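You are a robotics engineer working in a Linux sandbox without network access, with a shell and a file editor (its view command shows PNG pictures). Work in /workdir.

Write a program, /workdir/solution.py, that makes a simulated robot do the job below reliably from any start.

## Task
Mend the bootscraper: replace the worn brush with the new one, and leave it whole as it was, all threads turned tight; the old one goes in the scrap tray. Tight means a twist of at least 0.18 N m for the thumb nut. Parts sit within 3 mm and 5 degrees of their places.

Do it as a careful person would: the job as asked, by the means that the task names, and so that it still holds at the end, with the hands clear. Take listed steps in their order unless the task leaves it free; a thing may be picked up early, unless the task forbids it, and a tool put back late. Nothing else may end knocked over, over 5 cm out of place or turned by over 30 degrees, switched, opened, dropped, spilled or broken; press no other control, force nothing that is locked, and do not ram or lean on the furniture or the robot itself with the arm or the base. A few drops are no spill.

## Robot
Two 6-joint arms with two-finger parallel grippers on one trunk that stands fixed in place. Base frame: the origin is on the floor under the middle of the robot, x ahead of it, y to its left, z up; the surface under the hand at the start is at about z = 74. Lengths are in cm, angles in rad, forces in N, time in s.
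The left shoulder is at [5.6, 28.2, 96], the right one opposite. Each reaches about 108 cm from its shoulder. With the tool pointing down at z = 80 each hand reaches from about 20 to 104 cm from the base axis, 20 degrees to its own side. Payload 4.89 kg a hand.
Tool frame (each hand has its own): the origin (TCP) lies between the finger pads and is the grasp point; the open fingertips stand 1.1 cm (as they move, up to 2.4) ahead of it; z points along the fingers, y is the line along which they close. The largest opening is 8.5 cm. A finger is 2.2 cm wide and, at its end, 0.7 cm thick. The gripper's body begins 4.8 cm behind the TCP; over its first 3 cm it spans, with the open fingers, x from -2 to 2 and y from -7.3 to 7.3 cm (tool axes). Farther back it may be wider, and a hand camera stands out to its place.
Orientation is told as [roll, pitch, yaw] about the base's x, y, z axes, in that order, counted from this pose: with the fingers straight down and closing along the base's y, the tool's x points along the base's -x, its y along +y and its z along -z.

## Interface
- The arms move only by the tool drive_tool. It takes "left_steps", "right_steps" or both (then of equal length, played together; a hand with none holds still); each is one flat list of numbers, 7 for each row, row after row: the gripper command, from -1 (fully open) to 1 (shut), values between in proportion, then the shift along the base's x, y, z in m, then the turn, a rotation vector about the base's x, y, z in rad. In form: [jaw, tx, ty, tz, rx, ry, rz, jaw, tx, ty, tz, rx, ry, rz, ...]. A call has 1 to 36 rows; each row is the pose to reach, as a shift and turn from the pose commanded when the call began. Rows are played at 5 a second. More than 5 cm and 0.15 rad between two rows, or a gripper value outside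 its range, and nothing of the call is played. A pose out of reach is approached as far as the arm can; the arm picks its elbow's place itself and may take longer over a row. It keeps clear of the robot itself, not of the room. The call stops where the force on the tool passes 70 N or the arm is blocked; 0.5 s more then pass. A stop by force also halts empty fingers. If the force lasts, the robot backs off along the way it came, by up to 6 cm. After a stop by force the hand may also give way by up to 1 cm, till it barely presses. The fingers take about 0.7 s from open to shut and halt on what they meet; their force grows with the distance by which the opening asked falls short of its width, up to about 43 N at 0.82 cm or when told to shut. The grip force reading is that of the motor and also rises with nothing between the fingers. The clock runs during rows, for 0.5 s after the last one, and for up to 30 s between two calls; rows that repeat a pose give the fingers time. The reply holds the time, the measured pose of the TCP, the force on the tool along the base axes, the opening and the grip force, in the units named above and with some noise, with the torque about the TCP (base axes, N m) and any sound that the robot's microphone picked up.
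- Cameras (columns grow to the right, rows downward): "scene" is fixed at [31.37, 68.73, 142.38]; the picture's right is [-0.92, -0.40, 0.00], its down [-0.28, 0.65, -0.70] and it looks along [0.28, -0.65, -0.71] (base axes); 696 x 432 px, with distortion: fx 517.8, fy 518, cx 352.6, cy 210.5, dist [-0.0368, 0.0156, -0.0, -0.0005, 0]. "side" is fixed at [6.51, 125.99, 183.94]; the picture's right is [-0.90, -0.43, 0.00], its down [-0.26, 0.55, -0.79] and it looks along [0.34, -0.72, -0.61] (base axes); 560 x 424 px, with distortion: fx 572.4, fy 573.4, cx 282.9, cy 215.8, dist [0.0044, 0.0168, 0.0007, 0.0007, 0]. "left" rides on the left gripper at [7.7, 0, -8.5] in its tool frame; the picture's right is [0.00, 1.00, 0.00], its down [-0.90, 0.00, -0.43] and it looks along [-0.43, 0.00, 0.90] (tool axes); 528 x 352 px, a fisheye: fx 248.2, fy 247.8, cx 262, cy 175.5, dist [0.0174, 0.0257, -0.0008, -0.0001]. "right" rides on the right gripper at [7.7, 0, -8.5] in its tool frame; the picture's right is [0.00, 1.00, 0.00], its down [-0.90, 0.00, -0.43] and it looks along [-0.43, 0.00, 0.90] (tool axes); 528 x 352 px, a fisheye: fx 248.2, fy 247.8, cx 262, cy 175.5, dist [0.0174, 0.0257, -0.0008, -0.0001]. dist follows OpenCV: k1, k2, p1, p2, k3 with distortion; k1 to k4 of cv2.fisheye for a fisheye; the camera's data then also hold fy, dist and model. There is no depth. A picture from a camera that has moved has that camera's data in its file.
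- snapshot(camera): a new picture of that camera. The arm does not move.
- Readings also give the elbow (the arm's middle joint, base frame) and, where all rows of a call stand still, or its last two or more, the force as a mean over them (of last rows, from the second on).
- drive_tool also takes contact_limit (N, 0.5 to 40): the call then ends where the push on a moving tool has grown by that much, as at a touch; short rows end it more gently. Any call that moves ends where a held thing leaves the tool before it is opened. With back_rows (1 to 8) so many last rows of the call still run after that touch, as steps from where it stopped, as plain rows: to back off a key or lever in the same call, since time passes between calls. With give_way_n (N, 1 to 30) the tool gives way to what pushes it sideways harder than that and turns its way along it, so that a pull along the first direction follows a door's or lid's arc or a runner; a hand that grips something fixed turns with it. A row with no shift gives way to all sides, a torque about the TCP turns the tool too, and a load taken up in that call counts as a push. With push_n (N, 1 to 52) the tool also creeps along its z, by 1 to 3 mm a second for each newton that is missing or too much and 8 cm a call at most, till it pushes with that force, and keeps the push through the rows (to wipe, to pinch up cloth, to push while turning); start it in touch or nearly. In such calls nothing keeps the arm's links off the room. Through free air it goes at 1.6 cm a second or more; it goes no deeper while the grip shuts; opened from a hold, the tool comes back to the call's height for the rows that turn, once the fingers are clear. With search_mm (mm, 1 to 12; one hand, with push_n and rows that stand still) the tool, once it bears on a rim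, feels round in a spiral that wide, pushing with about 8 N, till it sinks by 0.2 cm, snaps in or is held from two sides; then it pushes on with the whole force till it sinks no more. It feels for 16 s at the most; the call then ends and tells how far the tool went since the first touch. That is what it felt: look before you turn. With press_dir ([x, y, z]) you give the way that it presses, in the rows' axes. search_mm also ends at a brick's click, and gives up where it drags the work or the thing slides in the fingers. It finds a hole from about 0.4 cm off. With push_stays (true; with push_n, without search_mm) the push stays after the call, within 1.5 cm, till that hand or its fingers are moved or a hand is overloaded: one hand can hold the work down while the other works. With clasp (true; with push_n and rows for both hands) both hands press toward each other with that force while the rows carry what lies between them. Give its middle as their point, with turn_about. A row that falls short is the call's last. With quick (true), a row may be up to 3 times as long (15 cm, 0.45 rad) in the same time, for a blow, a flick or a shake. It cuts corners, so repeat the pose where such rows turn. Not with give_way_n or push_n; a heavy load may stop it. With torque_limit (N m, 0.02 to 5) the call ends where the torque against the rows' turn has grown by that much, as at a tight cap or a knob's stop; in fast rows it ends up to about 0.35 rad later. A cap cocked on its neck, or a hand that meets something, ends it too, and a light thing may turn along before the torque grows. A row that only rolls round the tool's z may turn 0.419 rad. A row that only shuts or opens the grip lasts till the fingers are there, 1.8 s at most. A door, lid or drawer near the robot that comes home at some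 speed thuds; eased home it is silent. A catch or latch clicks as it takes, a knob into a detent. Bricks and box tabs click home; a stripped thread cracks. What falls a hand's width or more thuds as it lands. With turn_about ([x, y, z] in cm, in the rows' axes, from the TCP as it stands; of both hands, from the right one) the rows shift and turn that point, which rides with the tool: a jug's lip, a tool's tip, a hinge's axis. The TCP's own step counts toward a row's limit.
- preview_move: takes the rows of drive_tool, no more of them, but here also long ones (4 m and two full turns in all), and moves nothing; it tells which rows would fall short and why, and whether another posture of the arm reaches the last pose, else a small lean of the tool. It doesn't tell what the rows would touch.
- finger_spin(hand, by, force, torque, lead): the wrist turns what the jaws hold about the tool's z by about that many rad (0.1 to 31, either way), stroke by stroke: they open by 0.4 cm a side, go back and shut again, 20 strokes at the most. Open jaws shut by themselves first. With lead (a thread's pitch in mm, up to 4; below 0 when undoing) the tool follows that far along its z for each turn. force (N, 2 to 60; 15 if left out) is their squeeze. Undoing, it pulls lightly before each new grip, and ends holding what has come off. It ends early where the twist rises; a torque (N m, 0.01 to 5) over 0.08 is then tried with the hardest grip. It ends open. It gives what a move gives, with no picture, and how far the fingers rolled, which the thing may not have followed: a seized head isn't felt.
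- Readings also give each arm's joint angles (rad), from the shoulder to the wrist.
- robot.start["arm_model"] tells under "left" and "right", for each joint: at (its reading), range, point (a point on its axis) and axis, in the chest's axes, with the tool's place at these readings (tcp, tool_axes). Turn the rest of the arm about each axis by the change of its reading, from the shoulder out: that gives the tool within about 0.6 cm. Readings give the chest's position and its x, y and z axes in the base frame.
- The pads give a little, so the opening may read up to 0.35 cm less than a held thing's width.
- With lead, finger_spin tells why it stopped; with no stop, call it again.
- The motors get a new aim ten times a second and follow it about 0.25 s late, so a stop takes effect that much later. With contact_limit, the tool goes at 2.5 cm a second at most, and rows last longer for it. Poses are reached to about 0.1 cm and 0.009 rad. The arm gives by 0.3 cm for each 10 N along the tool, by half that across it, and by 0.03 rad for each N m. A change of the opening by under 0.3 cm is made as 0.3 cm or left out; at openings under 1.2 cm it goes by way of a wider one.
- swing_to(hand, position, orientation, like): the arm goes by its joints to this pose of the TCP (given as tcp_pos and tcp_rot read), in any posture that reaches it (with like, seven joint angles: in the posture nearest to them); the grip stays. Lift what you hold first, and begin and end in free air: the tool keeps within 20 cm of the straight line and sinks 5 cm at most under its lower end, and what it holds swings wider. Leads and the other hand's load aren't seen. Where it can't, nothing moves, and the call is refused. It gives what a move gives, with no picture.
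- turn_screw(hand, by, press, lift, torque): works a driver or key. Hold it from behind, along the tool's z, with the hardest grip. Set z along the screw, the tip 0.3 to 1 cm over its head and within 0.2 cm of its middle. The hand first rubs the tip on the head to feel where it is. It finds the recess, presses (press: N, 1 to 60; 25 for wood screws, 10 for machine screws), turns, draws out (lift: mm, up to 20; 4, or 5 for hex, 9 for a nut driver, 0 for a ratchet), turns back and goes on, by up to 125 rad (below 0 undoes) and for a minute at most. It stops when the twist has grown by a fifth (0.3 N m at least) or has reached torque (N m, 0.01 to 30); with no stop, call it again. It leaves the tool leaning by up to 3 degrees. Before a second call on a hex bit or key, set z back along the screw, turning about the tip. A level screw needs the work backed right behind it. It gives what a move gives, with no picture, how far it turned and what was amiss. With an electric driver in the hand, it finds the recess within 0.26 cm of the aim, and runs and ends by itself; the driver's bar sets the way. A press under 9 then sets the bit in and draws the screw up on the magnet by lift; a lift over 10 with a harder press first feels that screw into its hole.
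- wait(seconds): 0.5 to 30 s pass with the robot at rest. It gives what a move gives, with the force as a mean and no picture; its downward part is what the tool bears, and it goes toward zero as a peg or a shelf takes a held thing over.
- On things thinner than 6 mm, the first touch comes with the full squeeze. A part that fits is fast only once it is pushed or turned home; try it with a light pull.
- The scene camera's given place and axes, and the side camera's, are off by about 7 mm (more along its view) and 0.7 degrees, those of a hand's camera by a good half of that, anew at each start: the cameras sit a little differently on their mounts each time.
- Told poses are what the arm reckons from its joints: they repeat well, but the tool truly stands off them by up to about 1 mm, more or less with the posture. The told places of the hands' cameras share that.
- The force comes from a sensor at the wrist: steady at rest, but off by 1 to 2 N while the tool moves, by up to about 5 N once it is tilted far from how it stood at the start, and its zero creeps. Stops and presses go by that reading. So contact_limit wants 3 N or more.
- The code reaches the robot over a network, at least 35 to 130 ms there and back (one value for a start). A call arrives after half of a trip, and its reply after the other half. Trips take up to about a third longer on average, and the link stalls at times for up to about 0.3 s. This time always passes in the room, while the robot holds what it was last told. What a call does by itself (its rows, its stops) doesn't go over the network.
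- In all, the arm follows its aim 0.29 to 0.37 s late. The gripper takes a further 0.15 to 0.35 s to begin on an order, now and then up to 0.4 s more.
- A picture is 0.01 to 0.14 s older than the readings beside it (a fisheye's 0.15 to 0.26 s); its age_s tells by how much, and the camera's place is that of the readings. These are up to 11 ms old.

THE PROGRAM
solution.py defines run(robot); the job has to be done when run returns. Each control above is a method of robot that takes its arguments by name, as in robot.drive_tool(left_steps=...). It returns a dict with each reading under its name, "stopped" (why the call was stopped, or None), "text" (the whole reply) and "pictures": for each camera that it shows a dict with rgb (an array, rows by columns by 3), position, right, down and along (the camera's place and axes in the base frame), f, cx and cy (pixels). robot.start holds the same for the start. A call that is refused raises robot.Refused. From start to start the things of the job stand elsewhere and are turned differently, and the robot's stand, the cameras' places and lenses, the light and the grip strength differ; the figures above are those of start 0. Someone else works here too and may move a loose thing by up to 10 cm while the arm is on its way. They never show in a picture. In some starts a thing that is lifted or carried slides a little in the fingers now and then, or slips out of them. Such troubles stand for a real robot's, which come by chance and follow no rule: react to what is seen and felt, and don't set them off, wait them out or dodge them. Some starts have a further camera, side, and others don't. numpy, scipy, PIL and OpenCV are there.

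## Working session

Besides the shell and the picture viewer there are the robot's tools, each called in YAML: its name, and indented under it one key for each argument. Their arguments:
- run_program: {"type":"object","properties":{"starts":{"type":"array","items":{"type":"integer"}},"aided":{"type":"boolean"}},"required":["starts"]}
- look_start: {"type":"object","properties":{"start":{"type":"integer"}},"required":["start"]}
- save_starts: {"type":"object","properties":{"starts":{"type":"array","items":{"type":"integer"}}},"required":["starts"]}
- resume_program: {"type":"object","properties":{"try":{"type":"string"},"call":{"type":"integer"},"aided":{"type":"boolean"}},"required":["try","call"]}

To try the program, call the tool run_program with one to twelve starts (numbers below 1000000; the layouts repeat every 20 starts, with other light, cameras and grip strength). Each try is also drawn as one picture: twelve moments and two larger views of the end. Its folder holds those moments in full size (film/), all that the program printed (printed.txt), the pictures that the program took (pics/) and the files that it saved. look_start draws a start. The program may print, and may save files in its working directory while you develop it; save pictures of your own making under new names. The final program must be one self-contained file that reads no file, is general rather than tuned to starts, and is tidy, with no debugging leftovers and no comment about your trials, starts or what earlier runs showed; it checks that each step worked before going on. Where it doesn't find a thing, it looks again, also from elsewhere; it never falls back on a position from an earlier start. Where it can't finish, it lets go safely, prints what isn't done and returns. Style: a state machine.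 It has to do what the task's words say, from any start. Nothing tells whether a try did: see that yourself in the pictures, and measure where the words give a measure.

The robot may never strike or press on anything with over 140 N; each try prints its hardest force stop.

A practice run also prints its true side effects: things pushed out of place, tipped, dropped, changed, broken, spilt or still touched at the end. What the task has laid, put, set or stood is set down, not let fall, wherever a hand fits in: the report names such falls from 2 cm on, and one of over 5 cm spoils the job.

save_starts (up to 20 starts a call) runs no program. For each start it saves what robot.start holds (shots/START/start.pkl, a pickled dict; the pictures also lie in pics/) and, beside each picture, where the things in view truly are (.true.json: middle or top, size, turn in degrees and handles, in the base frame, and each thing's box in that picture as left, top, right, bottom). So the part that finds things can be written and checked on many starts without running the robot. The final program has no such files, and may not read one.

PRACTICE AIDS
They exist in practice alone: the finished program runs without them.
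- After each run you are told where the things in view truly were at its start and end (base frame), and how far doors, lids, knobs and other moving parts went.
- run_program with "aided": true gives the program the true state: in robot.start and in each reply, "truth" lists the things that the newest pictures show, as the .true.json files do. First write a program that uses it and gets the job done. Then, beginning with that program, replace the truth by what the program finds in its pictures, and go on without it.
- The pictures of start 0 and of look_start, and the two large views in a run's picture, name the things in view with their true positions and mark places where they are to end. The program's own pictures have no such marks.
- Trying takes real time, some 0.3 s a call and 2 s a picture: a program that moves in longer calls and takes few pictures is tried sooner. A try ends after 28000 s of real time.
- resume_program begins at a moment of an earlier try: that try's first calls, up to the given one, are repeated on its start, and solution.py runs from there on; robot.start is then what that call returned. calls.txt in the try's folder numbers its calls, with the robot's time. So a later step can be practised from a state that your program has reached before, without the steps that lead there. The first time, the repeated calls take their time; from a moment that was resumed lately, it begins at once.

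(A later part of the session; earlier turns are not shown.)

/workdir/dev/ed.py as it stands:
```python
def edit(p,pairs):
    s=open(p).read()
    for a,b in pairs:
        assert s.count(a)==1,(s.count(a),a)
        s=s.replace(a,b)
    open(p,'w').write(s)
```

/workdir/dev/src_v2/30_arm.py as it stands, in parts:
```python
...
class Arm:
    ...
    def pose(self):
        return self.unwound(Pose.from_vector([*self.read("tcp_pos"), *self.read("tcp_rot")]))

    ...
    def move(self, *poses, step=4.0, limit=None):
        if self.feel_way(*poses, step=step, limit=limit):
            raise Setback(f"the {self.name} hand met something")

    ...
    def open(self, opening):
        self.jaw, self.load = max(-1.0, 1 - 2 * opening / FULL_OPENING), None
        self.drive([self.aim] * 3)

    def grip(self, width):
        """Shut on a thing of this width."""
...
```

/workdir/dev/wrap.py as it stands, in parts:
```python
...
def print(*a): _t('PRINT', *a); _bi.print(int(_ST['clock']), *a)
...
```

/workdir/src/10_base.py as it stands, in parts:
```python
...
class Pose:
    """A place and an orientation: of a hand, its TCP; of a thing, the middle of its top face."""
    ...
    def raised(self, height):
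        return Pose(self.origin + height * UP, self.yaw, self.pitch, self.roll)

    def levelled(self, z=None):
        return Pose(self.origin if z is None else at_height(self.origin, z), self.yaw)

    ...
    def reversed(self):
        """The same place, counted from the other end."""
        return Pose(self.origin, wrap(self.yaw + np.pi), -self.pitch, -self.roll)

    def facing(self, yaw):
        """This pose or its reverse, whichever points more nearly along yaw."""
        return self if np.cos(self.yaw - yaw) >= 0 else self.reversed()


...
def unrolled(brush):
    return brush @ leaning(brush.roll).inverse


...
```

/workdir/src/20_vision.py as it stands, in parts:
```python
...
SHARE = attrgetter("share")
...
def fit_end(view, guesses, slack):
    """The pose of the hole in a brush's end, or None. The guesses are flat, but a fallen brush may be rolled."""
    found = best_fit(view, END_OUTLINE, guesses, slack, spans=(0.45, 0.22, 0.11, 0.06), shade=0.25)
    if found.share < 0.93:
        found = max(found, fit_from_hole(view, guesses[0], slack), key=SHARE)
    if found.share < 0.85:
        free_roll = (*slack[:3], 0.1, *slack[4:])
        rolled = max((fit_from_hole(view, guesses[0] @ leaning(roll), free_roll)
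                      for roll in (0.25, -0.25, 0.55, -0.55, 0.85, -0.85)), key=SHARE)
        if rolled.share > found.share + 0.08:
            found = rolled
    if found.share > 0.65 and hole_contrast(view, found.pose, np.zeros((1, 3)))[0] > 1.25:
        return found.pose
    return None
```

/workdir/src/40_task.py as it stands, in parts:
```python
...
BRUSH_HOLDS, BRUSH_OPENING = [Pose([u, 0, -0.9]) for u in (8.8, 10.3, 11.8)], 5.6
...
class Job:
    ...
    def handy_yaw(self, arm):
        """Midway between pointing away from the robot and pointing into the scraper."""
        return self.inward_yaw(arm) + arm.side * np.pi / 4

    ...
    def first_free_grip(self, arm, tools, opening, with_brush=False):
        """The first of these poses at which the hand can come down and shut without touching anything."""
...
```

```bash
cd /workdir && sed -n 300,570p src/40_task.py; cat build.sh; cat dev/wrap.py
```

```text
        end = unrolled(near).levelled() @ FAR_HOLE @ FAR_HOLE
        far = fit_end(arm.look_at(end, TRAVEL_Z),
                      [(end @ Pose([0, shift, rise])).reversed()
                       for shift in (0, -0.5, 0.5) for rise in (0, 1.4, -1.4, 2.8, -2.8, 4.2, -4.2)], LYING)
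        if far is None or abs(np.linalg.norm(far.origin - near.origin) - 2 * HOLE_AT) > 0.6:
            return None
        x, y, z = far.origin - near.origin
        return Pose((near.origin + far.origin) / 2, np.arctan2(y, x), -np.arctan2(z, np.hypot(x, y)),
                    (near.roll - far.roll) / 2)

    def has_moved(self, thing, view):
        found = fit([view], thing.outline, thing.pose, FLAT, boxes=wall_boxes(self.frame))
        return found.share < 0.6 or apart(found.pose.origin, thing.pose.origin) > 0.5

    def track_frame(self, arm, view):
        if self.has_moved(self.scraper, view):
            self.locate_frame(arm)

    def along_frame(self, yaw):
        """A lookout from which both ends of the board show."""
        return Pose(self.frame.origin + 1.7 * heading(yaw), yaw)

    def locate_frame(self, arm):
        self.find(arm, self.scraper)
        view = arm.look_at(self.along_frame(self.inward_yaw(arm)), CLOSE_Z)
        self.scraper.pose = self.measure_flat(self.scraper, view, self.frame, arm) or self.frame

    def calibrate(self, arm):
        """Fit the camera's mount and the scraper's pose together, to views from all sides."""
        self.find(arm, self.scraper)
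        inward = self.inward_yaw(arm)
        across = Pose(self.frame.origin, inward + np.pi / 2).facing(self.handy_yaw(arm))
        views = [arm.look_at(self.along_frame(inward + np.pi), CLOSE_Z),
                 arm.look_at(across @ Pose([6, 9, 0]), CLOSE_Z),
                 arm.look_at(across @ Pose([6, 0, 0]), LOOK_Z + 4),
                 arm.look_at(across @ Pose([6, -9, 0]), CLOSE_Z),
                 arm.look_at(self.along_frame(inward), CLOSE_Z)]
        found = fit(views, BOARD_OUTLINE, self.frame, FLAT, spans=(1.2, 0.7, 0.35, 0.15, 0.08),
                    boxes=wall_boxes(self.frame), calibrate=True)
        if found.share < 0.85:
            raise Setback("the views of the scraper don't agree")
        self.scraper.pose, arm.camera.mount = found.pose, found.mount

    # Judging where things are

    def nut_on_stud(self):
        return apart(self.nut.pose.origin, (self.frame @ NUT_SEAT).origin) < 0.7

    def in_tray(self, brush):
        """Within the rim, there is nothing but the tray's floor to lie on."""
        spread = np.abs(self.tray.pose.to_own(brush.levelled().to_base(UNDERSIDE))).max(0)
        return spread[0] < TRAY_LENGTH / 2 - 0.2 and spread[1] < TRAY_WIDTH / 2 - 0.2

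    def is_seated(self, brush):
        seat = self.frame @ SEAT
        return np.all(np.abs(seat.to_own(brush.facing(seat.yaw).to_base(HOLES)) - HOLES) < (0.4, 0.4, 0.6))

    def over_pegs(self, points, margin):
        """Which of the points lie over the stud or the pin."""
        u, v, _ = self.frame.to_own(points).T
        return np.hypot(np.abs(u) - HOLE_AT, v) < HOLE_RADIUS + margin

    def hits(self, points, margin, with_brush=False):
        """Whether any of the points lies in the scraper or the tray's rim, or within the margin beside them."""
        u, v, z = self.frame.to_own(points).T
        hit = self.over_pegs(points, margin) & (z < np.where(u > 0, STUD_HEIGHT, PIN_HEIGHT))
        u, v = np.abs(u) - margin, np.abs(v)
        hit |= (u < BOARD_LENGTH / 2) & (v < BOARD_WIDTH / 2 + margin) & (z < -0.3)
        hit |= (u < WALL_END) & (v > WALL_INSIDE - margin) & (v < WALL_OUTSIDE + margin) & (z < WALL_HEIGHT)
        if with_brush:
            top = np.where(u < BRISTLE_END, BRUSH_BACK + BRISTLE_HEIGHT, BRUSH_BACK - 0.3)
            hit |= (u < BRUSH_LENGTH / 2) & (v < BRUSH_WIDTH / 2 + margin) & (z < top)
        if self.tray.pose is not None:
            u, v, z = self.tray.pose.to_own(points).T
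            outside = np.maximum(np.abs(u) - TRAY_LENGTH / 2, np.abs(v) - TRAY_WIDTH / 2)
            hit |= (outside > -0.3 - margin) & (outside < margin) & (z < -0.3)
        return bool(hit.any())

    def first_free_grip(self, arm, tools, opening, with_brush=False):
        """The first of these poses at which the hand can come down and shut without touching anything."""
        hand = np.vstack([hand_points(opening), hand_points(opening - 1.5)])
        for margin in (0.3, 0.0):
            for tool in tools:
                if arm.reaches(tool.raised(4)) and not self.hits(tool.to_base(hand), margin, with_brush):
                    return tool
        raise Setback("there is no room for a grip")

    # Handling the brushes

    def pick_brush(self, arm, brush):
        """Grip a brush by one end and lift it; off the pegs in stages, since its far end may catch there."""
        tool = self.straddle_brush(arm, brush)
        arm.grip(np.abs(brush.pose.axes[2]) @ [0, BRUSH_BACK, BRUSH_WIDTH])
        self.hold = arm.pose.inverse @ unrolled(brush.pose)
        lift = max(CARRY_Z - BRUSH_BACK - brush.pose.to_base(UNDERSIDE)[:, 2].min(), 1.0)
        droops = []
        for height in np.linspace(0, lift, 4) if self.over_pegs(brush.pose.to_base(HOLES), 0.1).any() else [lift]:
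            arm.move(tool.raised(height), step=0.4, limit=8)
            self.see_held_brush(arm, brush)
            droops.append(self.hold.pitch)
            if droops[-1] - droops[0] > 0.045:
                raise Setback(f"the {brush.name} tipped in the fingers")

    def straddle_brush(self, arm, brush):
        """Put the open fingers round one end of a brush. Gives the hand's pose."""
        flat = unrolled(brush.pose).facing(self.handy_yaw(arm))
        tools = [(way @ hold.inverse).levelled() for hold in BRUSH_HOLDS for way in (flat, flat.reversed())]
        tool = self.first_free_grip(arm, tools, BRUSH_OPENING)
        arm.travel(tool.raised(4), BRUSH_OPENING)
        view, flat = arm.look(), flat.facing(tool.yaw)
        end = fit_end(view, [view.along_sight(flat @ NEAR_HOLE @ Pose([shift, 0, 0]), rise)
                             for rise in (0, -0.8, 0.8, -2.0) for shift in (0, -0.4, 0.4)], ALIGNED)
        if end is None:
            raise Setback(f"the {brush.name} isn't where it was")
        brush.pose = end @ FAR_HOLE
        tool = (unrolled(brush.pose) @ flat.inverse @ tool).levelled()
        arm.move(tool.raised(3), tool, step=0.4, limit=5)
        return tool

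    def see_held_brush(self, arm, brush):
        """Measure how the brush lies in the hand; the flat pads keep it straight, but it may slide or droop."""
        view = arm.look()
        hold = Pose([self.hold.origin[0], 0, self.hold.origin[2]], 0, self.hold.pitch)
        end = fit_end(view, [view.tool @ Pose([shift, 0, drop], 0, droop) @ hold @ NEAR_HOLE
                             for shift, drop in ((0, 0), (0, -0.5), (0.4, 0), (-0.4, 0))
                             for droop in (0, 0.12, 0.25, -0.12)], HELD)
        if end is None:
            raise Setback(f"the {brush.name} doesn't show in the fingers")
        brush.pose = end @ FAR_HOLE
        self.hold = unrolled(view.tool.inverse @ brush.pose)
        if abs(self.hold.pitch) > 0.3:
            raise Setback(f"the {brush.name} droops too far")
        return view

    def plan_route(self, arm, start, goal):
        """Level poses of the held brush from start to goal: low and between the walls, if there is a way."""
        def through(*poses):
            tips = [arm.unwound(pose @ FAR_END) for pose in poses]
            return [tip @ FAR_END.inverse for tip in path_through(tips, 1.0, 0.05)]

        def is_free(path, margin):
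            tools = [pose @ self.hold.inverse for pose in path]
            points = [pose.to_base(UNDERSIDE) for pose in path]
            return all(map(arm.reaches, tools)) and not self.hits(np.vstack(points), margin)

        start, goal = start.levelled(CARRY_Z), goal.levelled(CARRY_Z)
        mouth = Pose(at_height(self.frame.origin, CARRY_Z), self.inward_yaw(arm)) @ Pose([-WALL_END, 0, 0])
        gates = [[mouth @ Pose([-4, 0, 0], angle) @ FAR_END.inverse, mouth @ Pose([4, 0, 0]) @ FAR_END.inverse]
                 for angle in (0, 0.4, -0.4, 0.8, -0.8)]
        paths = sorted((through(start, *way, goal) for way in ([], *gates, *(gate[::-1] for gate in gates))), key=len)
        for margin in (1.2, 0.6, 0.0):
            for path in paths:
                if is_free(path, margin):
                    return [start, *path]
        return through(start, start.levelled(OVER_WALLS_Z), goal.levelled(OVER_WALLS_Z), goal)

    def carry_brush(self, arm, brush, goal):
        """Bring the held brush over the goal, levelling it after each leg of the way. Gives the last view."""
        path, done, stops = self.plan_route(arm, unrolled(brush.pose), goal), 0, 0
        while stops < 4:
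            leg = path[done:done + 14]
            try:
                stopped = arm.feel_way(*(pose @ self.hold.inverse for pose in leg), step=2.0, limit=6)
            finally:
                brush.pose = arm.pose @ self.hold
            view = self.see_held_brush(arm, brush)
            if stopped:
                nearest = np.argmin([np.linalg.norm((pose @ NEAR_HOLE).origin - arm.pose.origin) for pose in leg])
                done, stops = max(done + nearest - 5, 0), stops + 1
            elif done + len(leg) < len(path):
                done += len(leg) - 1
            else:
                return view
        raise Setback(f"the {brush.name} meets something on its way")

    def bring_over(self, arm, brush, target, place):
        """Carry the held brush over its place on the scraper or in the tray, wherever that is by then."""
        for _ in range(3):
            view = self.carry_brush(arm, brush, target.pose @ place)
            if not self.has_moved(target, view):
                return
            pose = target.measure(target, view, search([view], target.pattern, target.pose.origin, 12)[0], arm)
            if pose is None:
                break
            target.pose = pose.facing(target.pose.yaw)
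        raise Setback(f"the {target.name} isn't where it was")

    def thread_on_stud(self, arm):
        """Lower the held brush until the stud is in its hole. Gives the seat, as it was felt."""
        for nudge in np.vstack([[0, 0], [0, 0], ring(0.15, 6), ring(0.3, 8)]):
            seat = self.frame @ SEAT @ Pose([*nudge, 0])
            arm.true_up(seat.raised(STUD_HEIGHT + 0.5) @ self.hold.inverse)
            if not arm.feel_way(seat.raised(PIN_HEIGHT + 0.4) @ self.hold.inverse, step=0.15, limit=4):
                return seat
            arm.move(arm.aim.raised(1.0), step=0.5)
            self.see_held_brush(arm, self.new)
        raise Setback("the stud didn't go into the hole")

    def set_down(self, arm, thing, place, opening):
        """Lower the held thing to its place, and let go once it bears there."""
        thing.pose, tool = place, place @ self.hold.inverse
        arm.move(tool.raised(min(arm.aim.origin[2] - tool.origin[2], 2.0)), step=0.4, limit=5)
        if not arm.feel_way(tool.raised(-0.9), step=0.12, limit=4):
            raise Setback(f"nothing bears the {thing.name} where it should")
        arm.open(opening)

    # Handling the nut

    def see_nut(self, guess):
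        """The nut's pose, from close by."""
        view = self.fitter.look()
        pose, _ = search([view], NUT_PATTERN, guess.origin, 1.5, [guess.yaw], 0.1)
        guesses = [view.along_sight(start.levelled(), rise) for start in (guess, pose) for rise in (0, 0.7, -0.7)]
        found = best_fit(view, NUT_OUTLINE, [guess, guess.raised(0.7), guess.raised(-0.5), *guesses], UPRIGHT,
                         spans=(0.35, 0.15, 0.06))
        if found.share < 0.65:
            raise Setback("the nut isn't where it should be")
        self.nut.pose = found.pose
        return found.pose

    def straddle_nut(self):
        """Put the open fingers round the nut; off its middle only where it lies close to something."""
        arm = self.fitter
        turns = sorted(np.arange(-12, 12) * np.pi / 12, key=abs)
        tools = [Pose(self.nut.pose.origin, self.inward_yaw(arm) + angle) @ Pose([shift, 0, 0]) @ NUT_HOLD.inverse
                 for shift in (0, 0.6, -0.6) for angle in turns]
        tool = self.first_free_grip(arm, tools, NUT_OPENING, with_brush=True)
        self.hold = Pose(tool.to_own(self.nut.pose.origin))
        arm.travel(tool.raised(3), NUT_OPENING)
        resting = self.nut.pose.origin[2]
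        seen = self.see_nut(self.nut.pose)
        if 0 < resting - seen.origin[2] < 0.6:
            seen = seen.levelled(resting)
        tool = Pose(seen.origin, tool.yaw) @ self.hold.inverse
        arm.move(tool.raised(2), tool, step=0.3, limit=5)

    def carry_nut(self, goal):
        """Lift the held nut and bring it over the goal, measuring how it lies in the fingers."""
        arm, goal = self.fitter, goal.levelled(CARRY_Z)

        def see_hold():
            self.hold = Pose(arm.pose.to_own(self.see_nut(arm.pose @ self.hold).origin))

        try:
            arm.move(arm.aim.levelled(CARRY_Z - self.hold.origin[2]), step=0.5, limit=12)
            see_hold()
            start, end = arm.aim.levelled(CARRY_Z - self.hold.origin[2]), arm.unwound(goal @ self.hold.inverse)
            hand = [tool.to_base(hand_points(2 * NUT_RADIUS)) for tool in path_through([start, end], 1.0)]
            over = [start.levelled(TRAVEL_Z), end.levelled(TRAVEL_Z)] if self.hits(np.vstack(hand), 0.3, True) else []
            arm.move(start, *over, end, step=1.0, limit=6)
            see_hold()
            arm.move(goal @ self.hold.inverse, step=0.5)
        finally:
            self.nut.pose = (arm.pose @ self.hold).levelled()

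    def bears_twist(self, arm):
        """Grip the nut and turn it on slowly. Tells whether the twist stopped the hand."""
        arm.grip(2 * NUT_RADIUS)
        stop = arm.drive(path_through([arm.aim, arm.aim @ Pose([0, 0, 0], -0.3)], 1.0, 0.015), torque_limit=PROOF_TWIST)
        arm.open(NUT_OPENING)
        return "torque" in (stop or "")


def run(robot):
    Job(robot).run()
#!/bin/bash
# ./build.sh [dev files...]
cd /workdir
python3 - "$@" <<'PY'
import sys,glob
s='\n\n\n'.join(open(f).read().strip('\n') for f in sorted(glob.glob('src/*.py')))+'\n'
for f in sys.argv[1:]: s+=open(f).read()
open('solution.py','w').write(s)
PY
python3 -c "import solution" && wc -l solution.py; rm -f trace.txt; rm -rf __pycache__


# ---- dev tracing
import pickle as _pk, traceback as _tb, builtins as _bi, time as _time
_T = open('trace.txt', 'w'); _LOG = []; _ST = {'clock': 0, 'truth': {}, 'job': None}
np.set_printoptions(precision=2, suppress=True, linewidth=250)
def _t(*a): _bi.print('%6.1f' % _ST['clock'], *a, file=_T, flush=True)
def print(*a): _t('PRINT', *a); _bi.print(int(_ST['clock']), *a)
def _p(p): return '[%.2f %.2f %.2f | %.1f %.1f %.2f]' % (*p.origin, *np.degrees([p.roll, p.pitch, p.yaw]))
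Pose.__repr__ = _p
class _Robot:
    def __init__(s, r): s.r = r; s.start = r.start; s.Refused = r.Refused; s.n = 0
    def __getattr__(s, k):
        f = getattr(s.r, k)
        def g(**kw):
            s.n += 1
            rep = f(**kw); _ST['clock'] = rep.get('clock', _ST['clock'])
            h = kw.get('hand') or ('left' if 'left_steps' in kw else 'right')
            if k in ('drive_tool', 'finger_spin'):
                o = ' '.join('%s%s' % (a[:2], b) for a, b in kw.items() if not a.endswith(('steps', 'hand')))
                _t(' #%d' % s.n, k[:5], h[0], len(kw.get(h + '_steps', ())) // 7, o or '', rep[h + '_tcp_pos'], rep[h + '_tcp_rot'], 'F', rep[h + '_force'], 'M', rep[h + '_moment'], 'w', rep[h + '_gripper_width'], rep[h + '_finger_force'], (rep['stopped'] or '').replace('the force on the tool changed by as much as was asked','TOUCH').split('; the commanded')[0][:110], {a: b for a, b in rep.items() if not a.startswith(('left', 'right', 'chest')) and a not in ('text', 'stopped', 'clock', 'truth', 'pictures')} or '')
            if k == 'snapshot':
                for t in rep.get('truth', []):
                    if 'centre' in t:
                        v = (t['centre'], t['yaw'], t.get('tilt'))
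                        if _ST['truth'].get(t['name']) != v: _t('     TRUTH', t['name'], *v)
                        _ST['truth'][t['name']] = v
                _ST['last_truth'] = rep.get('truth')
            return rep
        return g
_look = Arm.look
def _look2(s):
    v = _look(s); _LOG.append(dict(cam=s.name, pic=v.picture, tool=v.tool.vector, width=s.opening, mount=s.camera.mount.copy(), seat=(s.camera.seat, s.camera.seat_axes), mat=s.camera.mat_colour, clock=_ST['clock'], truth=_ST.get('last_truth'), frame=_ST['job'].frame.vector, state=_ST.get('state')))
    _t('  look', len(_LOG) - 1, s.name, v.tool); return v
Arm.look = _look2
_fit = fit; _bf = best_fit; _ST['q'] = 0
def _name(o): return [x for x, y in globals().items() if y is o and x.endswith('OUTLINE')]
def fit(views, outline, guess, *a, **k):
    r = _fit(views, outline, guess, *a, **k); _ST['nf'] = _ST.get('nf', 0) + 1
    if not _ST['q']: _t('    fit', *_name(outline), '%.2f' % r.share, r.pose, 'moved', guess.inverse @ r.pose, '' if r.mount is None else r.mount * [1, 1, 1, 1e3, 1e3, 1e3])
    return r
def best_fit(view, outline, guesses, *a, **k):
    _ST['q'] = 1; _ST['nf'] = 0; r = _bf(view, outline, guesses, *a, **k); _ST['q'] = 0
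    _LOG[-1].setdefault('fits', []).append((_name(outline)[0], r.share, r.pose.vector, [g.vector for g in guesses], a[0]))
    _t('    best', *_name(outline), '%.2f' % r.share, 'n%d' % _ST['nf'], r.pose, 'moved', guesses[0].inverse @ r.pose); return r
_search = search
def search(views, pattern, *a, **k):
    r = _search(views, pattern, *a, **k)
    _t('    search', *[x for x, y in globals().items() if y is pattern and x.endswith('PATTERN')], '%.2f' % r[1], r[0]); return r
def _wrap(name):
    f = getattr(Job, name)
    def g(s, *a, **k):
        if not a and name in _STATES: _ST['state'] = name
        if 'see_' not in name: _t('>>' if name in _STATES else '>', name, *[getattr(x, 'name', x) for x in a if not isinstance(x, (View, list))])
        r = f(s, *a, **k)
        if 'held' in name or 'carry_nut' in name: _t('  hold', s.hold)
        return r
    g.__name__ = name; setattr(Job, name, g)
import inspect as _in
_STATES = [n for n, f in vars(Job).items() if callable(f) and not n.startswith('_') and len(_in.signature(f).parameters) == 1 and n not in ('run', 'nut_on_stud', 'straddle_nut')]
for _n, _f in list(vars(Job).items()):
    if _n in _STATES or _n.startswith(('find', 'locate', 'carry', 'pick', 'set_down', 'thread', 'straddle', 'bears_', 'see_held', 'calibrate')): _wrap(_n)
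def run(robot):
    try:
        _ST['job'] = Job(_Robot(robot)); _ST['job'].run()
    except Exception:
        _t(_tb.format_exc()); raise
    finally:
        _pk.dump(_LOG, open('log.pkl', 'wb'))
```

```bash
cd /workdir && cat dev/ed.py && python3 - <<'E'
import sys; sys.path.insert(0,'dev')
from ed import edit
edit('src/40_task.py',[
('''        """Put the open fingers round one end of a brush. Gives the hand's pose."""
        flat = unrolled(brush.pose).facing(self.handy_yaw(arm))
        tools = [(way @ hold.inverse).levelled() for hold in BRUSH_HOLDS for way in (flat, flat.reversed())]
        tool = self.first_free_grip(arm, tools, BRUSH_OPENING)
''','''        """Put the open fingers round one end of a brush, leaning with it if it lies steeply. Gives the hand's pose."""
        flat = unrolled(brush.pose).facing(self.handy_yaw(arm))
        grips = [way @ hold.inverse for hold in BRUSH_HOLDS for way in (flat, flat.reversed())]
        tools = [Pose(grip.origin, grip.yaw, grip.pitch - np.clip(grip.pitch, -slant, slant))
                 for slant in (0.1, 0.25) for grip in grips]
        tool = self.first_free_grip(arm, tools, BRUSH_OPENING)
'''),
('''        tool = (unrolled(brush.pose) @ flat.inverse @ tool).levelled()
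        arm.move(tool.raised(3), tool, step=0.4, limit=5)
''','''        grip = unrolled(brush.pose) @ flat.inverse @ tool
        tool = Pose(grip.origin, grip.yaw, tool.pitch)
        arm.move(tool.raised(3), tool, step=0.4, limit=5)
''')])
edit('src/20_vision.py',[
('for roll in (0.25, -0.25, 0.55, -0.55, 0.85, -0.85)), key=SHARE)','for roll in np.outer((0.25, 0.55, 0.85, 1.1), (1, -1)).flat), key=SHARE)')])
E
./build.sh dev/wrap.py; cat tr.sh; ls runs | tail -30
```

```text
def edit(p,pairs):
    s=open(p).read()
    for a,b in pairs:
        assert s.count(a)==1,(s.count(a),a)
        s=s.replace(a,b)
    open(p,'w').write(s)
1350 solution.py
#!/bin/bash
# tr.sh run t0 t1 : compact trace
awk -v a=$2 -v b=$3 '$1+0>=a && $1+0<=b' runs/$1/trace.txt | sed -E "s/ M \[[^]]*\]//; s/ \{'stopped.*//; s/stopped in row/row/; s/ \((left|right) hand\)//; s/, / /g; s/_OUTLINE//; s/_PATTERN//; s/ +/ /g" | cut -c1-${4:-170}
016_start36
016_start38
017_start41
017_start42
017_start43
017_start44
017_start45
017_start47
017_start48
017_start54
018_start100
018_start101
018_start102
018_start103
018_start104
018_start105
018_start106
018_start107
018_start108
018_start109
018_start110
018_start111
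019_start100
019_start101
019_start104
019_start105
019_start106
019_start108
019_start109
019_start111
```

run_program:
  starts: [108,102,103]
  aided: true

```text
start 108: the program ran to its end; ended at 828 s after 265 calls; force stops 0; side effects: none; picture: runs/020_start108/film.png
truly, at the start (base frame, cm): scraper frame middle [50.8, -14.9, 79.8], turned -90.0 degrees; new brush middle [48.9, -39.7, 76.6], turned 29.0 degrees; thumb nut middle [50.8, -26.4, 79.0], turned -90.0 degrees; worn brush middle [50.8, -14.9, 78.6], turned -90.0 degrees; scrap tray top [53.5, 13.1, 75.0], turned 2.0 degrees; scrap tray middle [53.5, 13.1, 75.9], turned 2.0 degrees; scraper kit board middle [54.6, -12.9, 74.3], turned -88.0 degrees; scraper leaflet middle [85.9, -10.1, 87.3], turned -88.0 degrees
truly, at the end (base frame, cm): scraper frame middle [50.8, -14.9, 79.8], turned -90.0 degrees; new brush middle [50.7, -14.9, 78.6], turned 90.0 degrees; thumb nut middle [50.8, -26.4, 79.0], turned 54.0 degrees; worn brush middle [53.4, 12.9, 77.0], turned 2.0 degrees; scrap tray top [53.5, 13.1, 75.0], turned 2.0 degrees; scrap tray middle [53.5, 13.1, 75.9], turned 2.0 degrees; scraper kit board middle [54.6, -12.9, 74.3], turned -88.0 degrees; scraper leaflet middle [85.9, -10.1, 87.3], turned -88.0 degrees
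828 Done. The nut bears a twist of 0.25 N m without turning.

start 102: the program ran to its end; ended at 846 s after 255 calls; force stops 0; side effects: none; picture: runs/020_start102/film.png
truly, at the start (base frame, cm): scraper frame middle [59.0, -9.1, 79.8], turned -93.0 degrees; new brush middle [54.2, -31.2, 76.6], turned -176.0 degrees; thumb nut middle [58.4, -20.5, 79.0], turned -93.0 degrees; worn brush middle [59.0, -9.1, 78.6], turned -93.0 degrees; scrap tray top [59.9, 20.9, 75.0], turned 0.0 degrees; scrap tray middle [59.9, 20.9, 75.9], turned 0.0 degrees; scraper kit board middle [59.8, -5.1, 74.3], turned -90.0 degrees
truly, at the end (base frame, cm): scraper frame middle [59.0, -9.1, 79.8], turned -93.0 degrees; new brush middle [59.0, -9.1, 78.6], turned -93.0 degrees; thumb nut middle [58.4, -20.5, 79.0], turned 40.0 degrees; worn brush middle [59.9, 20.8, 77.0], turned 0.0 degrees; scrap tray top [59.9, 20.9, 75.0], turned 0.0 degrees; scrap tray middle [59.9, 20.9, 75.9], turned 0.0 degrees; scraper kit board middle [59.8, -5.1, 74.3], turned -90.0 degrees
340 lay_nut_aside: the right hand lost what it held
846 Done. The nut bears a twist of 0.25 N m without turning.

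start 103: the program ran to its end; ended at 776 s after 244 calls; force stops 0; side effects: none; picture: runs/020_start103/film.png
truly, at the start (base frame, cm): scraper frame middle [58.7, -5.2, 79.8], turned -83.0 degrees; new brush middle [55.9, -30.1, 76.6], turned -174.0 degrees; thumb nut middle [60.2, -16.6, 79.0], turned -83.0 degrees; worn brush middle [58.7, -5.2, 78.6], turned -83.0 degrees; scrap tray top [56.1, 24.0, 75.0], turned 2.0 degrees; scrap tray middle [56.1, 24.0, 75.9], turned 2.0 degrees; scraper kit board middle [56.9, -2.0, 74.3], turned -88.0 degrees; scraper leaflet middle [88.3, -11.7, 87.3], turned -95.0 degrees
truly, at the end (base frame, cm): scraper frame middle [58.8, -5.2, 79.8], turned -83.0 degrees; new brush middle [58.8, -5.3, 78.6], turned -82.0 degrees; thumb nut middle [60.2, -16.6, 79.0], turned 83.0 degrees; worn brush middle [55.9, 23.9, 77.0], turned 2.0 degrees; scrap tray top [56.1, 24.0, 75.0], turned 2.0 degrees; scrap tray middle [56.1, 24.0, 75.9], turned 2.0 degrees; scraper kit board middle [56.9, -2.0, 74.3], turned -88.0 degrees; scraper leaflet middle [88.3, -11.7, 87.3], turned -95.0 degrees
775 Done. The nut bears a twist of 0.25 N m without turning.
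```

```bash
cd /workdir && cat > dev/judge.py <<'E'
import sys,glob,re,os
# prints setbacks and durations for a batch
for d in sorted(glob.glob('runs/%s_start*'%sys.argv[1])):
    L=[l.strip() for l in open(d+'/trace.txt') if ' PRINT ' in l]
    print(os.path.basename(d), ' | '.join(re.sub(r' PRINT','',l)[:70] for l in L))
E
python3 dev/judge.py 020; ls runs/020_start108
```

```text
020_start102 340.8 lay_nut_aside: the right hand lost what it held | 846.3 Done. The nut bears a twist of 0.25 N m without turning.
020_start103 775.5 Done. The nut bears a twist of 0.25 N m without turning.
020_start108 828.4 Done. The nut bears a twist of 0.25 N m without turning.
calls.txt
film
film.png
log.pkl
pics
printed.txt
solution.py
trace.txt
```

run_program:
  starts: [112,113,114,115,116,117,118,119,120,121,122,123]
  aided: true

```text
start 112: the program ran to its end; ended at 826 s after 246 calls; force stops 0; side effects: none; picture: runs/021_start112/film.png
truly, at the start (base frame, cm): scraper frame middle [58.3, -4.4, 79.8], turned -91.0 degrees; new brush middle [58.7, -35.4, 76.6], turned -153.0 degrees; thumb nut middle [58.1, -15.9, 79.0], turned -91.0 degrees; worn brush middle [58.3, -4.4, 78.6], turned -91.0 degrees; scrap tray top [62.7, 17.9, 75.0], turned 1.0 degrees; scrap tray middle [62.7, 17.9, 75.9], turned 1.0 degrees; scraper kit board middle [63.2, -8.1, 74.3], turned -89.0 degrees
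truly, at the end (base frame, cm): scraper frame middle [58.3, -4.5, 79.8], turned -91.0 degrees; new brush middle [58.3, -4.5, 78.6], turned -91.0 degrees; thumb nut middle [58.0, -16.0, 79.0], turned -108.0 degrees; worn brush middle [62.6, 17.9, 77.0], turned 1.0 degrees; scrap tray top [62.7, 17.9, 75.0], turned 1.0 degrees; scrap tray middle [62.7, 17.9, 75.9], turned 1.0 degrees; scraper kit board middle [63.2, -8.1, 74.3], turned -89.0 degrees
825 Done. The nut bears a twist of 0.25 N m without turning.

start 113: the program ran to its end; ended at 729 s after 248 calls; force stops 0; side effects: none; picture: runs/021_start113/film.png
truly, at the start (base frame, cm): scraper frame middle [53.9, -6.6, 79.8], turned -74.0 degrees; new brush middle [53.1, -35.3, 76.6], turned 20.0 degrees; thumb nut middle [57.1, -17.6, 79.0], turned -74.0 degrees; worn brush middle [53.9, -6.6, 78.6], turned -74.0 degrees; scrap tray top [52.3, 22.0, 75.0], turned 4.0 degrees; scrap tray middle [52.3, 22.0, 75.9], turned 4.0 degrees; scraper kit board middle [54.0, -4.0, 74.3], turned -86.0 degrees; scraper leaflet middle [84.9, 3.8, 87.3], turned -87.0 degrees
truly, at the end (base frame, cm): scraper frame middle [53.9, -6.6, 79.8], turned -74.0 degrees; new brush middle [53.9, -6.6, 78.6], turned 106.0 degrees; thumb nut middle [57.1, -17.6, 79.0], turned 92.0 degrees; worn brush middle [52.2, 21.8, 77.0], turned 4.0 degrees; scrap tray top [52.3, 22.0, 75.0], turned 4.0 degrees; scrap tray middle [52.3, 22.0, 75.9], turned 4.0 degrees; scraper kit board middle [54.0, -4.0, 74.3], turned -86.0 degrees; scraper leaflet middle [84.9, 3.8, 87.3], turned -87.0 degrees
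729 Done. The nut bears a twist of 0.25 N m without turning.

start 114: the program ran to its end; ended at 751 s after 235 calls; force stops 0; side effects: none; picture: runs/021_start114/film.png
truly, at the start (base frame, cm): scraper frame middle [52.8, -3.8, 79.8], turned -85.0 degrees; new brush middle [43.3, -35.8, 76.6], turned -86.0 degrees; thumb nut middle [53.7, -15.2, 79.0], turned -85.0 degrees; worn brush middle [52.8, -3.8, 78.6], turned -85.0 degrees; scrap tray top [53.1, 20.0, 75.0], turned -2.0 degrees; scrap tray middle [53.1, 20.0, 75.9], turned -2.0 degrees; scraper leaflet middle [82.7, -19.2, 87.3], turned -89.0 degrees; scraper kit board middle [52.1, -6.0, 74.3], turned -92.0 degrees
truly, at the end (base frame, cm): scraper frame middle [52.7, -3.8, 79.8], turned -86.0 degrees; new brush middle [52.8, -3.9, 78.6], turned -86.0 degrees; thumb nut middle [53.6, -15.3, 79.0], turned 49.0 degrees; worn brush middle [53.0, 19.9, 77.0], turned -2.0 degrees; scrap tray top [53.1, 20.0, 75.0], turned -2.0 degrees; scrap tray middle [53.1, 20.0, 75.9], turned -2.0 degrees; scraper leaflet middle [82.7, -19.2, 87.3], turned -89.0 degrees; scraper kit board middle [52.1, -6.0, 74.3], turned -92.0 degrees
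751 Done. The nut bears a twist of 0.25 N m without turning.

start 115: the program ran to its end; ended at 2011 s after 1037 calls; force stops 0; side effects: none; picture: runs/021_start115/film.png
truly, at the start (base frame, cm): scraper frame middle [60.7, -3.0, 79.8], turned -86.0 degrees; new brush middle [55.3, -28.5, 76.6], turned 20.0 degrees; thumb nut middle [61.6, -14.5, 79.0], turned -86.0 degrees; worn brush middle [60.7, -3.0, 78.6], turned -86.0 degrees; scrap tray top [59.6, 28.3, 75.0], turned -2.0 degrees; scrap tray middle [59.6, 28.3, 75.9], turned -2.0 degrees; scraper leaflet middle [87.3, -6.1, 87.3], turned -90.0 degrees; scraper kit board middle [58.7, 2.3, 74.3], turned -92.0 degrees
truly, at the end (base frame, cm): scraper frame middle [60.7, -3.0, 79.8], turned -86.0 degrees; new brush middle [58.4, -9.2, 79.2], turned 95.0 degrees; thumb nut middle [55.5, -15.9, 77.4], turned -86.0 degrees; worn brush middle [59.6, 28.2, 77.0], turned -2.0 degrees; scrap tray top [59.6, 28.3, 75.0], turned -2.0 degrees; scrap tray middle [59.6, 28.3, 75.9], turned -2.0 degrees; scraper leaflet middle [87.3, -6.1, 87.3], turned -90.0 degrees; scraper kit board middle [58.7, 2.3, 74.3], turned -92.0 degrees
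451 fit_new_brush: the right hand lost what it held
586 look_at_new_brush: the new brush wasn't found
729 look_at_new_brush: the new brush wasn't found
860 look_at_new_brush: the new brush wasn't found
1004 look_at_new_brush: the new brush wasn't found
1147 look_at_new_brush: the new brush wasn't found
1289 look_at_new_brush: the new brush wasn't found
1431 look_at_new_brush: the new brush wasn't found
1563 look_at_new_brush: the new brush wasn't found
1709 look_at_new_brush: the new brush wasn't found
1847 look_at_new_brush: the new brush wasn't found
1994 look_at_new_brush: the new brush wasn't found
2010 Not done: the new brush isn't fitted; the nut isn't tightened on the new brush

start 116: the program ran to its end; ended at 1076 s after 253 calls; force stops 0; side effects: none; picture: runs/021_start116/film.png
truly, at the start (base frame, cm): scraper frame middle [59.6, -6.3, 79.8], turned -86.0 degrees; new brush middle [50.9, -37.4, 76.6], turned 98.0 degrees; thumb nut middle [60.4, -17.8, 79.0], turned -86.0 degrees; worn brush middle [59.6, -6.3, 78.6], turned -86.0 degrees; scrap tray top [59.3, 20.0, 75.0], turned -1.0 degrees; scrap tray middle [59.3, 20.0, 75.9], turned -1.0 degrees; scraper leaflet middle [89.3, -12.2, 87.3], turned -93.0 degrees; scraper kit board middle [58.9, -6.0, 74.3], turned -91.0 degrees
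truly, at the end (base frame, cm): scraper frame middle [59.6, -6.3, 79.8], turned -86.0 degrees; new brush middle [59.6, -6.3, 78.6], turned 94.0 degrees; thumb nut middle [60.4, -17.8, 79.0], turned -170.0 degrees; worn brush middle [59.3, 19.9, 77.0], turned -1.0 degrees; scrap tray top [59.3, 20.0, 75.0], turned -1.0 degrees; scrap tray middle [59.3, 20.0, 75.9], turned -1.0 degrees; scraper leaflet middle [89.3, -12.2, 87.3], turned -93.0 degrees; scraper kit board middle [58.9, -5.9, 74.3], turned -91.0 degrees
1076 Done. The nut bears a twist of 0.25 N m without turning.

start 117: the program ran to its end; ended at 766 s after 234 calls; force stops 0; side effects: none; picture: runs/021_start117/film.png
truly, at the start (base frame, cm): scraper frame middle [74.7, 5.1, 79.8], turned -40.0 degrees; new brush middle [91.9, -18.6, 76.6], turned 59.0 degrees; thumb nut middle [83.5, -2.3, 79.0], turned -40.0 degrees; worn brush middle [74.7, 5.1, 78.6], turned -40.0 degrees; scrap tray top [59.3, 22.2, 75.0], turned 48.0 degrees; scrap tray middle [59.3, 22.2, 75.9], turned 48.0 degrees; scraper kit board middle [78.6, 4.6, 74.3], turned -42.0 degrees
truly, at the end (base frame, cm): scraper frame middle [74.7, 5.1, 79.8], turned -40.0 degrees; new brush middle [74.8, 5.0, 78.6], turned 140.0 degrees; thumb nut middle [83.5, -2.3, 79.0], turned -100.0 degrees; worn brush middle [59.4, 22.0, 77.0], turned 47.0 degrees; scrap tray top [59.3, 22.2, 75.0], turned 48.0 degrees; scrap tray middle [59.3, 22.2, 75.9], turned 48.0 degrees; scraper kit board middle [78.6, 4.6, 74.3], turned -42.0 degrees
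765 Done. The nut bears a twist of 0.25 N m without turning.

start 118: the program ran to its end; ended at 822 s after 252 calls; force stops 0; side effects: none; picture: runs/021_start118/film.png
truly, at the start (base frame, cm): scraper frame middle [61.5, -13.4, 79.8], turned -99.0 degrees; new brush middle [65.6, -42.0, 76.6], turned 169.0 degrees; thumb nut middle [59.7, -24.7, 79.0], turned -99.0 degrees; worn brush middle [61.5, -13.4, 78.6], turned -99.0 degrees; scrap tray top [61.2, 13.4, 75.0], turned 3.0 degrees; scrap tray middle [61.2, 13.4, 75.9], turned 3.0 degrees; scraper kit board middle [62.5, -12.5, 74.3], turned -87.0 degrees
truly, at the end (base frame, cm): scraper frame middle [61.4, -13.4, 79.8], turned -99.0 degrees; new brush middle [61.3, -13.5, 78.6], turned -99.0 degrees; thumb nut middle [59.6, -24.7, 79.0], turned -11.0 degrees; worn brush middle [61.1, 13.4, 77.0], turned 3.0 degrees; scrap tray top [61.2, 13.4, 75.0], turned 3.0 degrees; scrap tray middle [61.2, 13.4, 75.9], turned 3.0 degrees; scraper kit board middle [62.5, -12.5, 74.3], turned -87.0 degrees
821 Done. The nut bears a twist of 0.25 N m without turning.

start 119: the program ran to its end; ended at 727 s after 238 calls; force stops 0; side effects: none; picture: runs/021_start119/film.png
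truly, at the start (base frame, cm): scraper frame middle [65.6, 1.1, 79.8], turned -81.0 degrees; new brush middle [67.0, -32.5, 76.6], turned -176.0 degrees; thumb nut middle [67.4, -10.2, 79.0], turned -81.0 degrees; worn brush middle [65.6, 1.1, 78.6], turned -81.0 degrees; scrap tray top [64.5, 24.7, 75.0], turned 1.0 degrees; scraper kit board middle [65.1, -1.3, 74.3], turned -89.0 degrees; scraper leaflet middle [94.0, -15.8, 87.3], turned -92.0 degrees; scrap tray middle [64.5, 24.7, 75.9], turned 1.0 degrees
truly, at the end (base frame, cm): scraper frame middle [65.6, 1.1, 79.8], turned -81.0 degrees; new brush middle [65.6, 1.1, 78.6], turned -81.0 degrees; thumb nut middle [67.4, -10.2, 79.0], turned 84.0 degrees; worn brush middle [64.5, 24.5, 77.0], turned 1.0 degrees; scrap tray top [64.5, 24.7, 75.0], turned 1.0 degrees; scraper kit board middle [65.1, -1.3, 74.3], turned -89.0 degrees; scraper leaflet middle [94.0, -15.8, 87.3], turned -92.0 degrees; scrap tray middle [64.5, 24.7, 75.9], turned 1.0 degrees
727 Done. The nut bears a twist of 0.25 N m without turning.

start 120: the program ran to its end; ended at 847 s after 239 calls; force stops 0; side effects: none; picture: runs/021_start120/film.png
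truly, at the start (base frame, cm): scraper frame middle [60.2, 5.3, 79.8], turned -98.0 degrees; new brush middle [58.1, -24.5, 76.6], turned -123.0 degrees; thumb nut middle [58.6, -6.1, 79.0], turned -98.0 degrees; worn brush middle [60.2, 5.3, 78.6], turned -98.0 degrees; scrap tray top [64.1, 34.0, 75.0], turned -2.0 degrees; scrap tray middle [64.1, 34.0, 75.9], turned -2.0 degrees; scraper kit board middle [63.4, 8.0, 74.3], turned -92.0 degrees
truly, at the end (base frame, cm): scraper frame middle [60.2, 5.3, 79.8], turned -98.0 degrees; new brush middle [60.2, 5.3, 78.6], turned -98.0 degrees; thumb nut middle [58.5, -6.1, 79.0], turned -107.0 degrees; worn brush middle [64.1, 34.0, 77.0], turned -2.0 degrees; scrap tray top [64.2, 34.0, 75.0], turned -2.0 degrees; scrap tray middle [64.2, 34.0, 75.9], turned -2.0 degrees; scraper kit board middle [63.4, 8.1, 74.3], turned -92.0 degrees
847 Done. The nut bears a twist of 0.25 N m without turning.

start 121: the program ran to its end; ended at 771 s after 234 calls; force stops 0; side effects: none; picture: runs/021_start121/film.png
truly, at the start (base frame, cm): scraper frame middle [59.5, -12.2, 79.8], turned -105.0 degrees; new brush middle [60.3, -45.3, 76.6], turned 69.0 degrees; thumb nut middle [56.5, -23.3, 79.0], turned -105.0 degrees; worn brush middle [59.5, -12.2, 78.6], turned -105.0 degrees; scrap tray top [61.0, 13.5, 75.0], turned 0.0 degrees; scrap tray middle [61.0, 13.5, 75.9], turned 0.0 degrees; scraper kit board middle [61.1, -12.5, 74.3], turned -90.0 degrees; scraper leaflet middle [89.0, -5.1, 87.3], turned -93.0 degrees
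truly, at the end (base frame, cm): scraper frame middle [59.5, -12.2, 79.8], turned -105.0 degrees; new brush middle [59.5, -12.2, 78.6], turned 75.0 degrees; thumb nut middle [56.5, -23.3, 79.0], turned 62.0 degrees; worn brush middle [60.9, 13.6, 77.0], turned 0.0 degrees; scrap tray top [61.0, 13.5, 75.0], turned 0.0 degrees; scrap tray middle [61.0, 13.5, 75.9], turned 0.0 degrees; scraper kit board middle [61.1, -12.5, 74.3], turned -90.0 degrees; scraper leaflet middle [89.0, -5.1, 87.3], turned -93.0 degrees
771 Done. The nut bears a twist of 0.25 N m without turning.

start 122: the program ran to its end; ended at 749 s after 228 calls; force stops 0; side effects: none; picture: runs/021_start122/film.png
truly, at the start (base frame, cm): scraper frame middle [59.0, -9.1, 79.8], turned -93.0 degrees; new brush middle [54.2, -31.2, 76.6], turned -176.0 degrees; thumb nut middle [58.4, -20.5, 79.0], turned -93.0 degrees; worn brush middle [59.0, -9.1, 78.6], turned -93.0 degrees; scrap tray top [59.9, 20.9, 75.0], turned 0.0 degrees; scrap tray middle [59.9, 20.9, 75.9], turned 0.0 degrees; scraper kit board middle [59.8, -5.1, 74.3], turned -90.0 degrees
truly, at the end (base frame, cm): scraper frame middle [58.9, -9.1, 79.8], turned -93.0 degrees; new brush middle [58.9, -9.2, 78.6], turned -93.0 degrees; thumb nut middle [58.3, -20.6, 79.0], turned 62.0 degrees; worn brush middle [59.8, 20.9, 77.0], turned 0.0 degrees; scrap tray top [59.9, 20.9, 75.0], turned 0.0 degrees; scrap tray middle [59.9, 20.9, 75.9], turned 0.0 degrees; scraper kit board middle [59.8, -5.1, 74.3], turned -90.0 degrees
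337 lay_nut_aside: the right hand lost what it held
749 Done. The nut bears a twist of 0.25 N m without turning.

start 123: the program ran to its end; ended at 810 s after 243 calls; force stops 0; side effects: none; picture: runs/021_start123/film.png
truly, at the start (base frame, cm): scraper frame middle [58.7, -5.2, 79.8], turned -83.0 degrees; new brush middle [55.9, -30.1, 76.6], turned -174.0 degrees; thumb nut middle [60.2, -16.6, 79.0], turned -83.0 degrees; worn brush middle [58.7, -5.2, 78.6], turned -83.0 degrees; scrap tray top [56.1, 24.0, 75.0], turned 2.0 degrees; scrap tray middle [56.1, 24.0, 75.9], turned 2.0 degrees; scraper kit board middle [56.9, -2.0, 74.3], turned -88.0 degrees; scraper leaflet middle [88.3, -11.7, 87.3], turned -95.0 degrees
truly, at the end (base frame, cm): scraper frame middle [58.7, -5.3, 79.8], turned -83.0 degrees; new brush middle [58.7, -5.2, 78.6], turned -83.0 degrees; thumb nut middle [60.1, -16.7, 79.0], turned 169.0 degrees; worn brush middle [56.0, 23.9, 77.0], turned 2.0 degrees; scrap tray top [56.1, 24.0, 75.0], turned 2.0 degrees; scrap tray middle [56.1, 24.0, 75.9], turned 2.0 degrees; scraper kit board middle [56.9, -2.0, 74.3], turned -88.0 degrees; scraper leaflet middle [88.3, -11.7, 87.3], turned -95.0 degrees
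809 Done. The nut bears a twist of 0.25 N m without turning.
```

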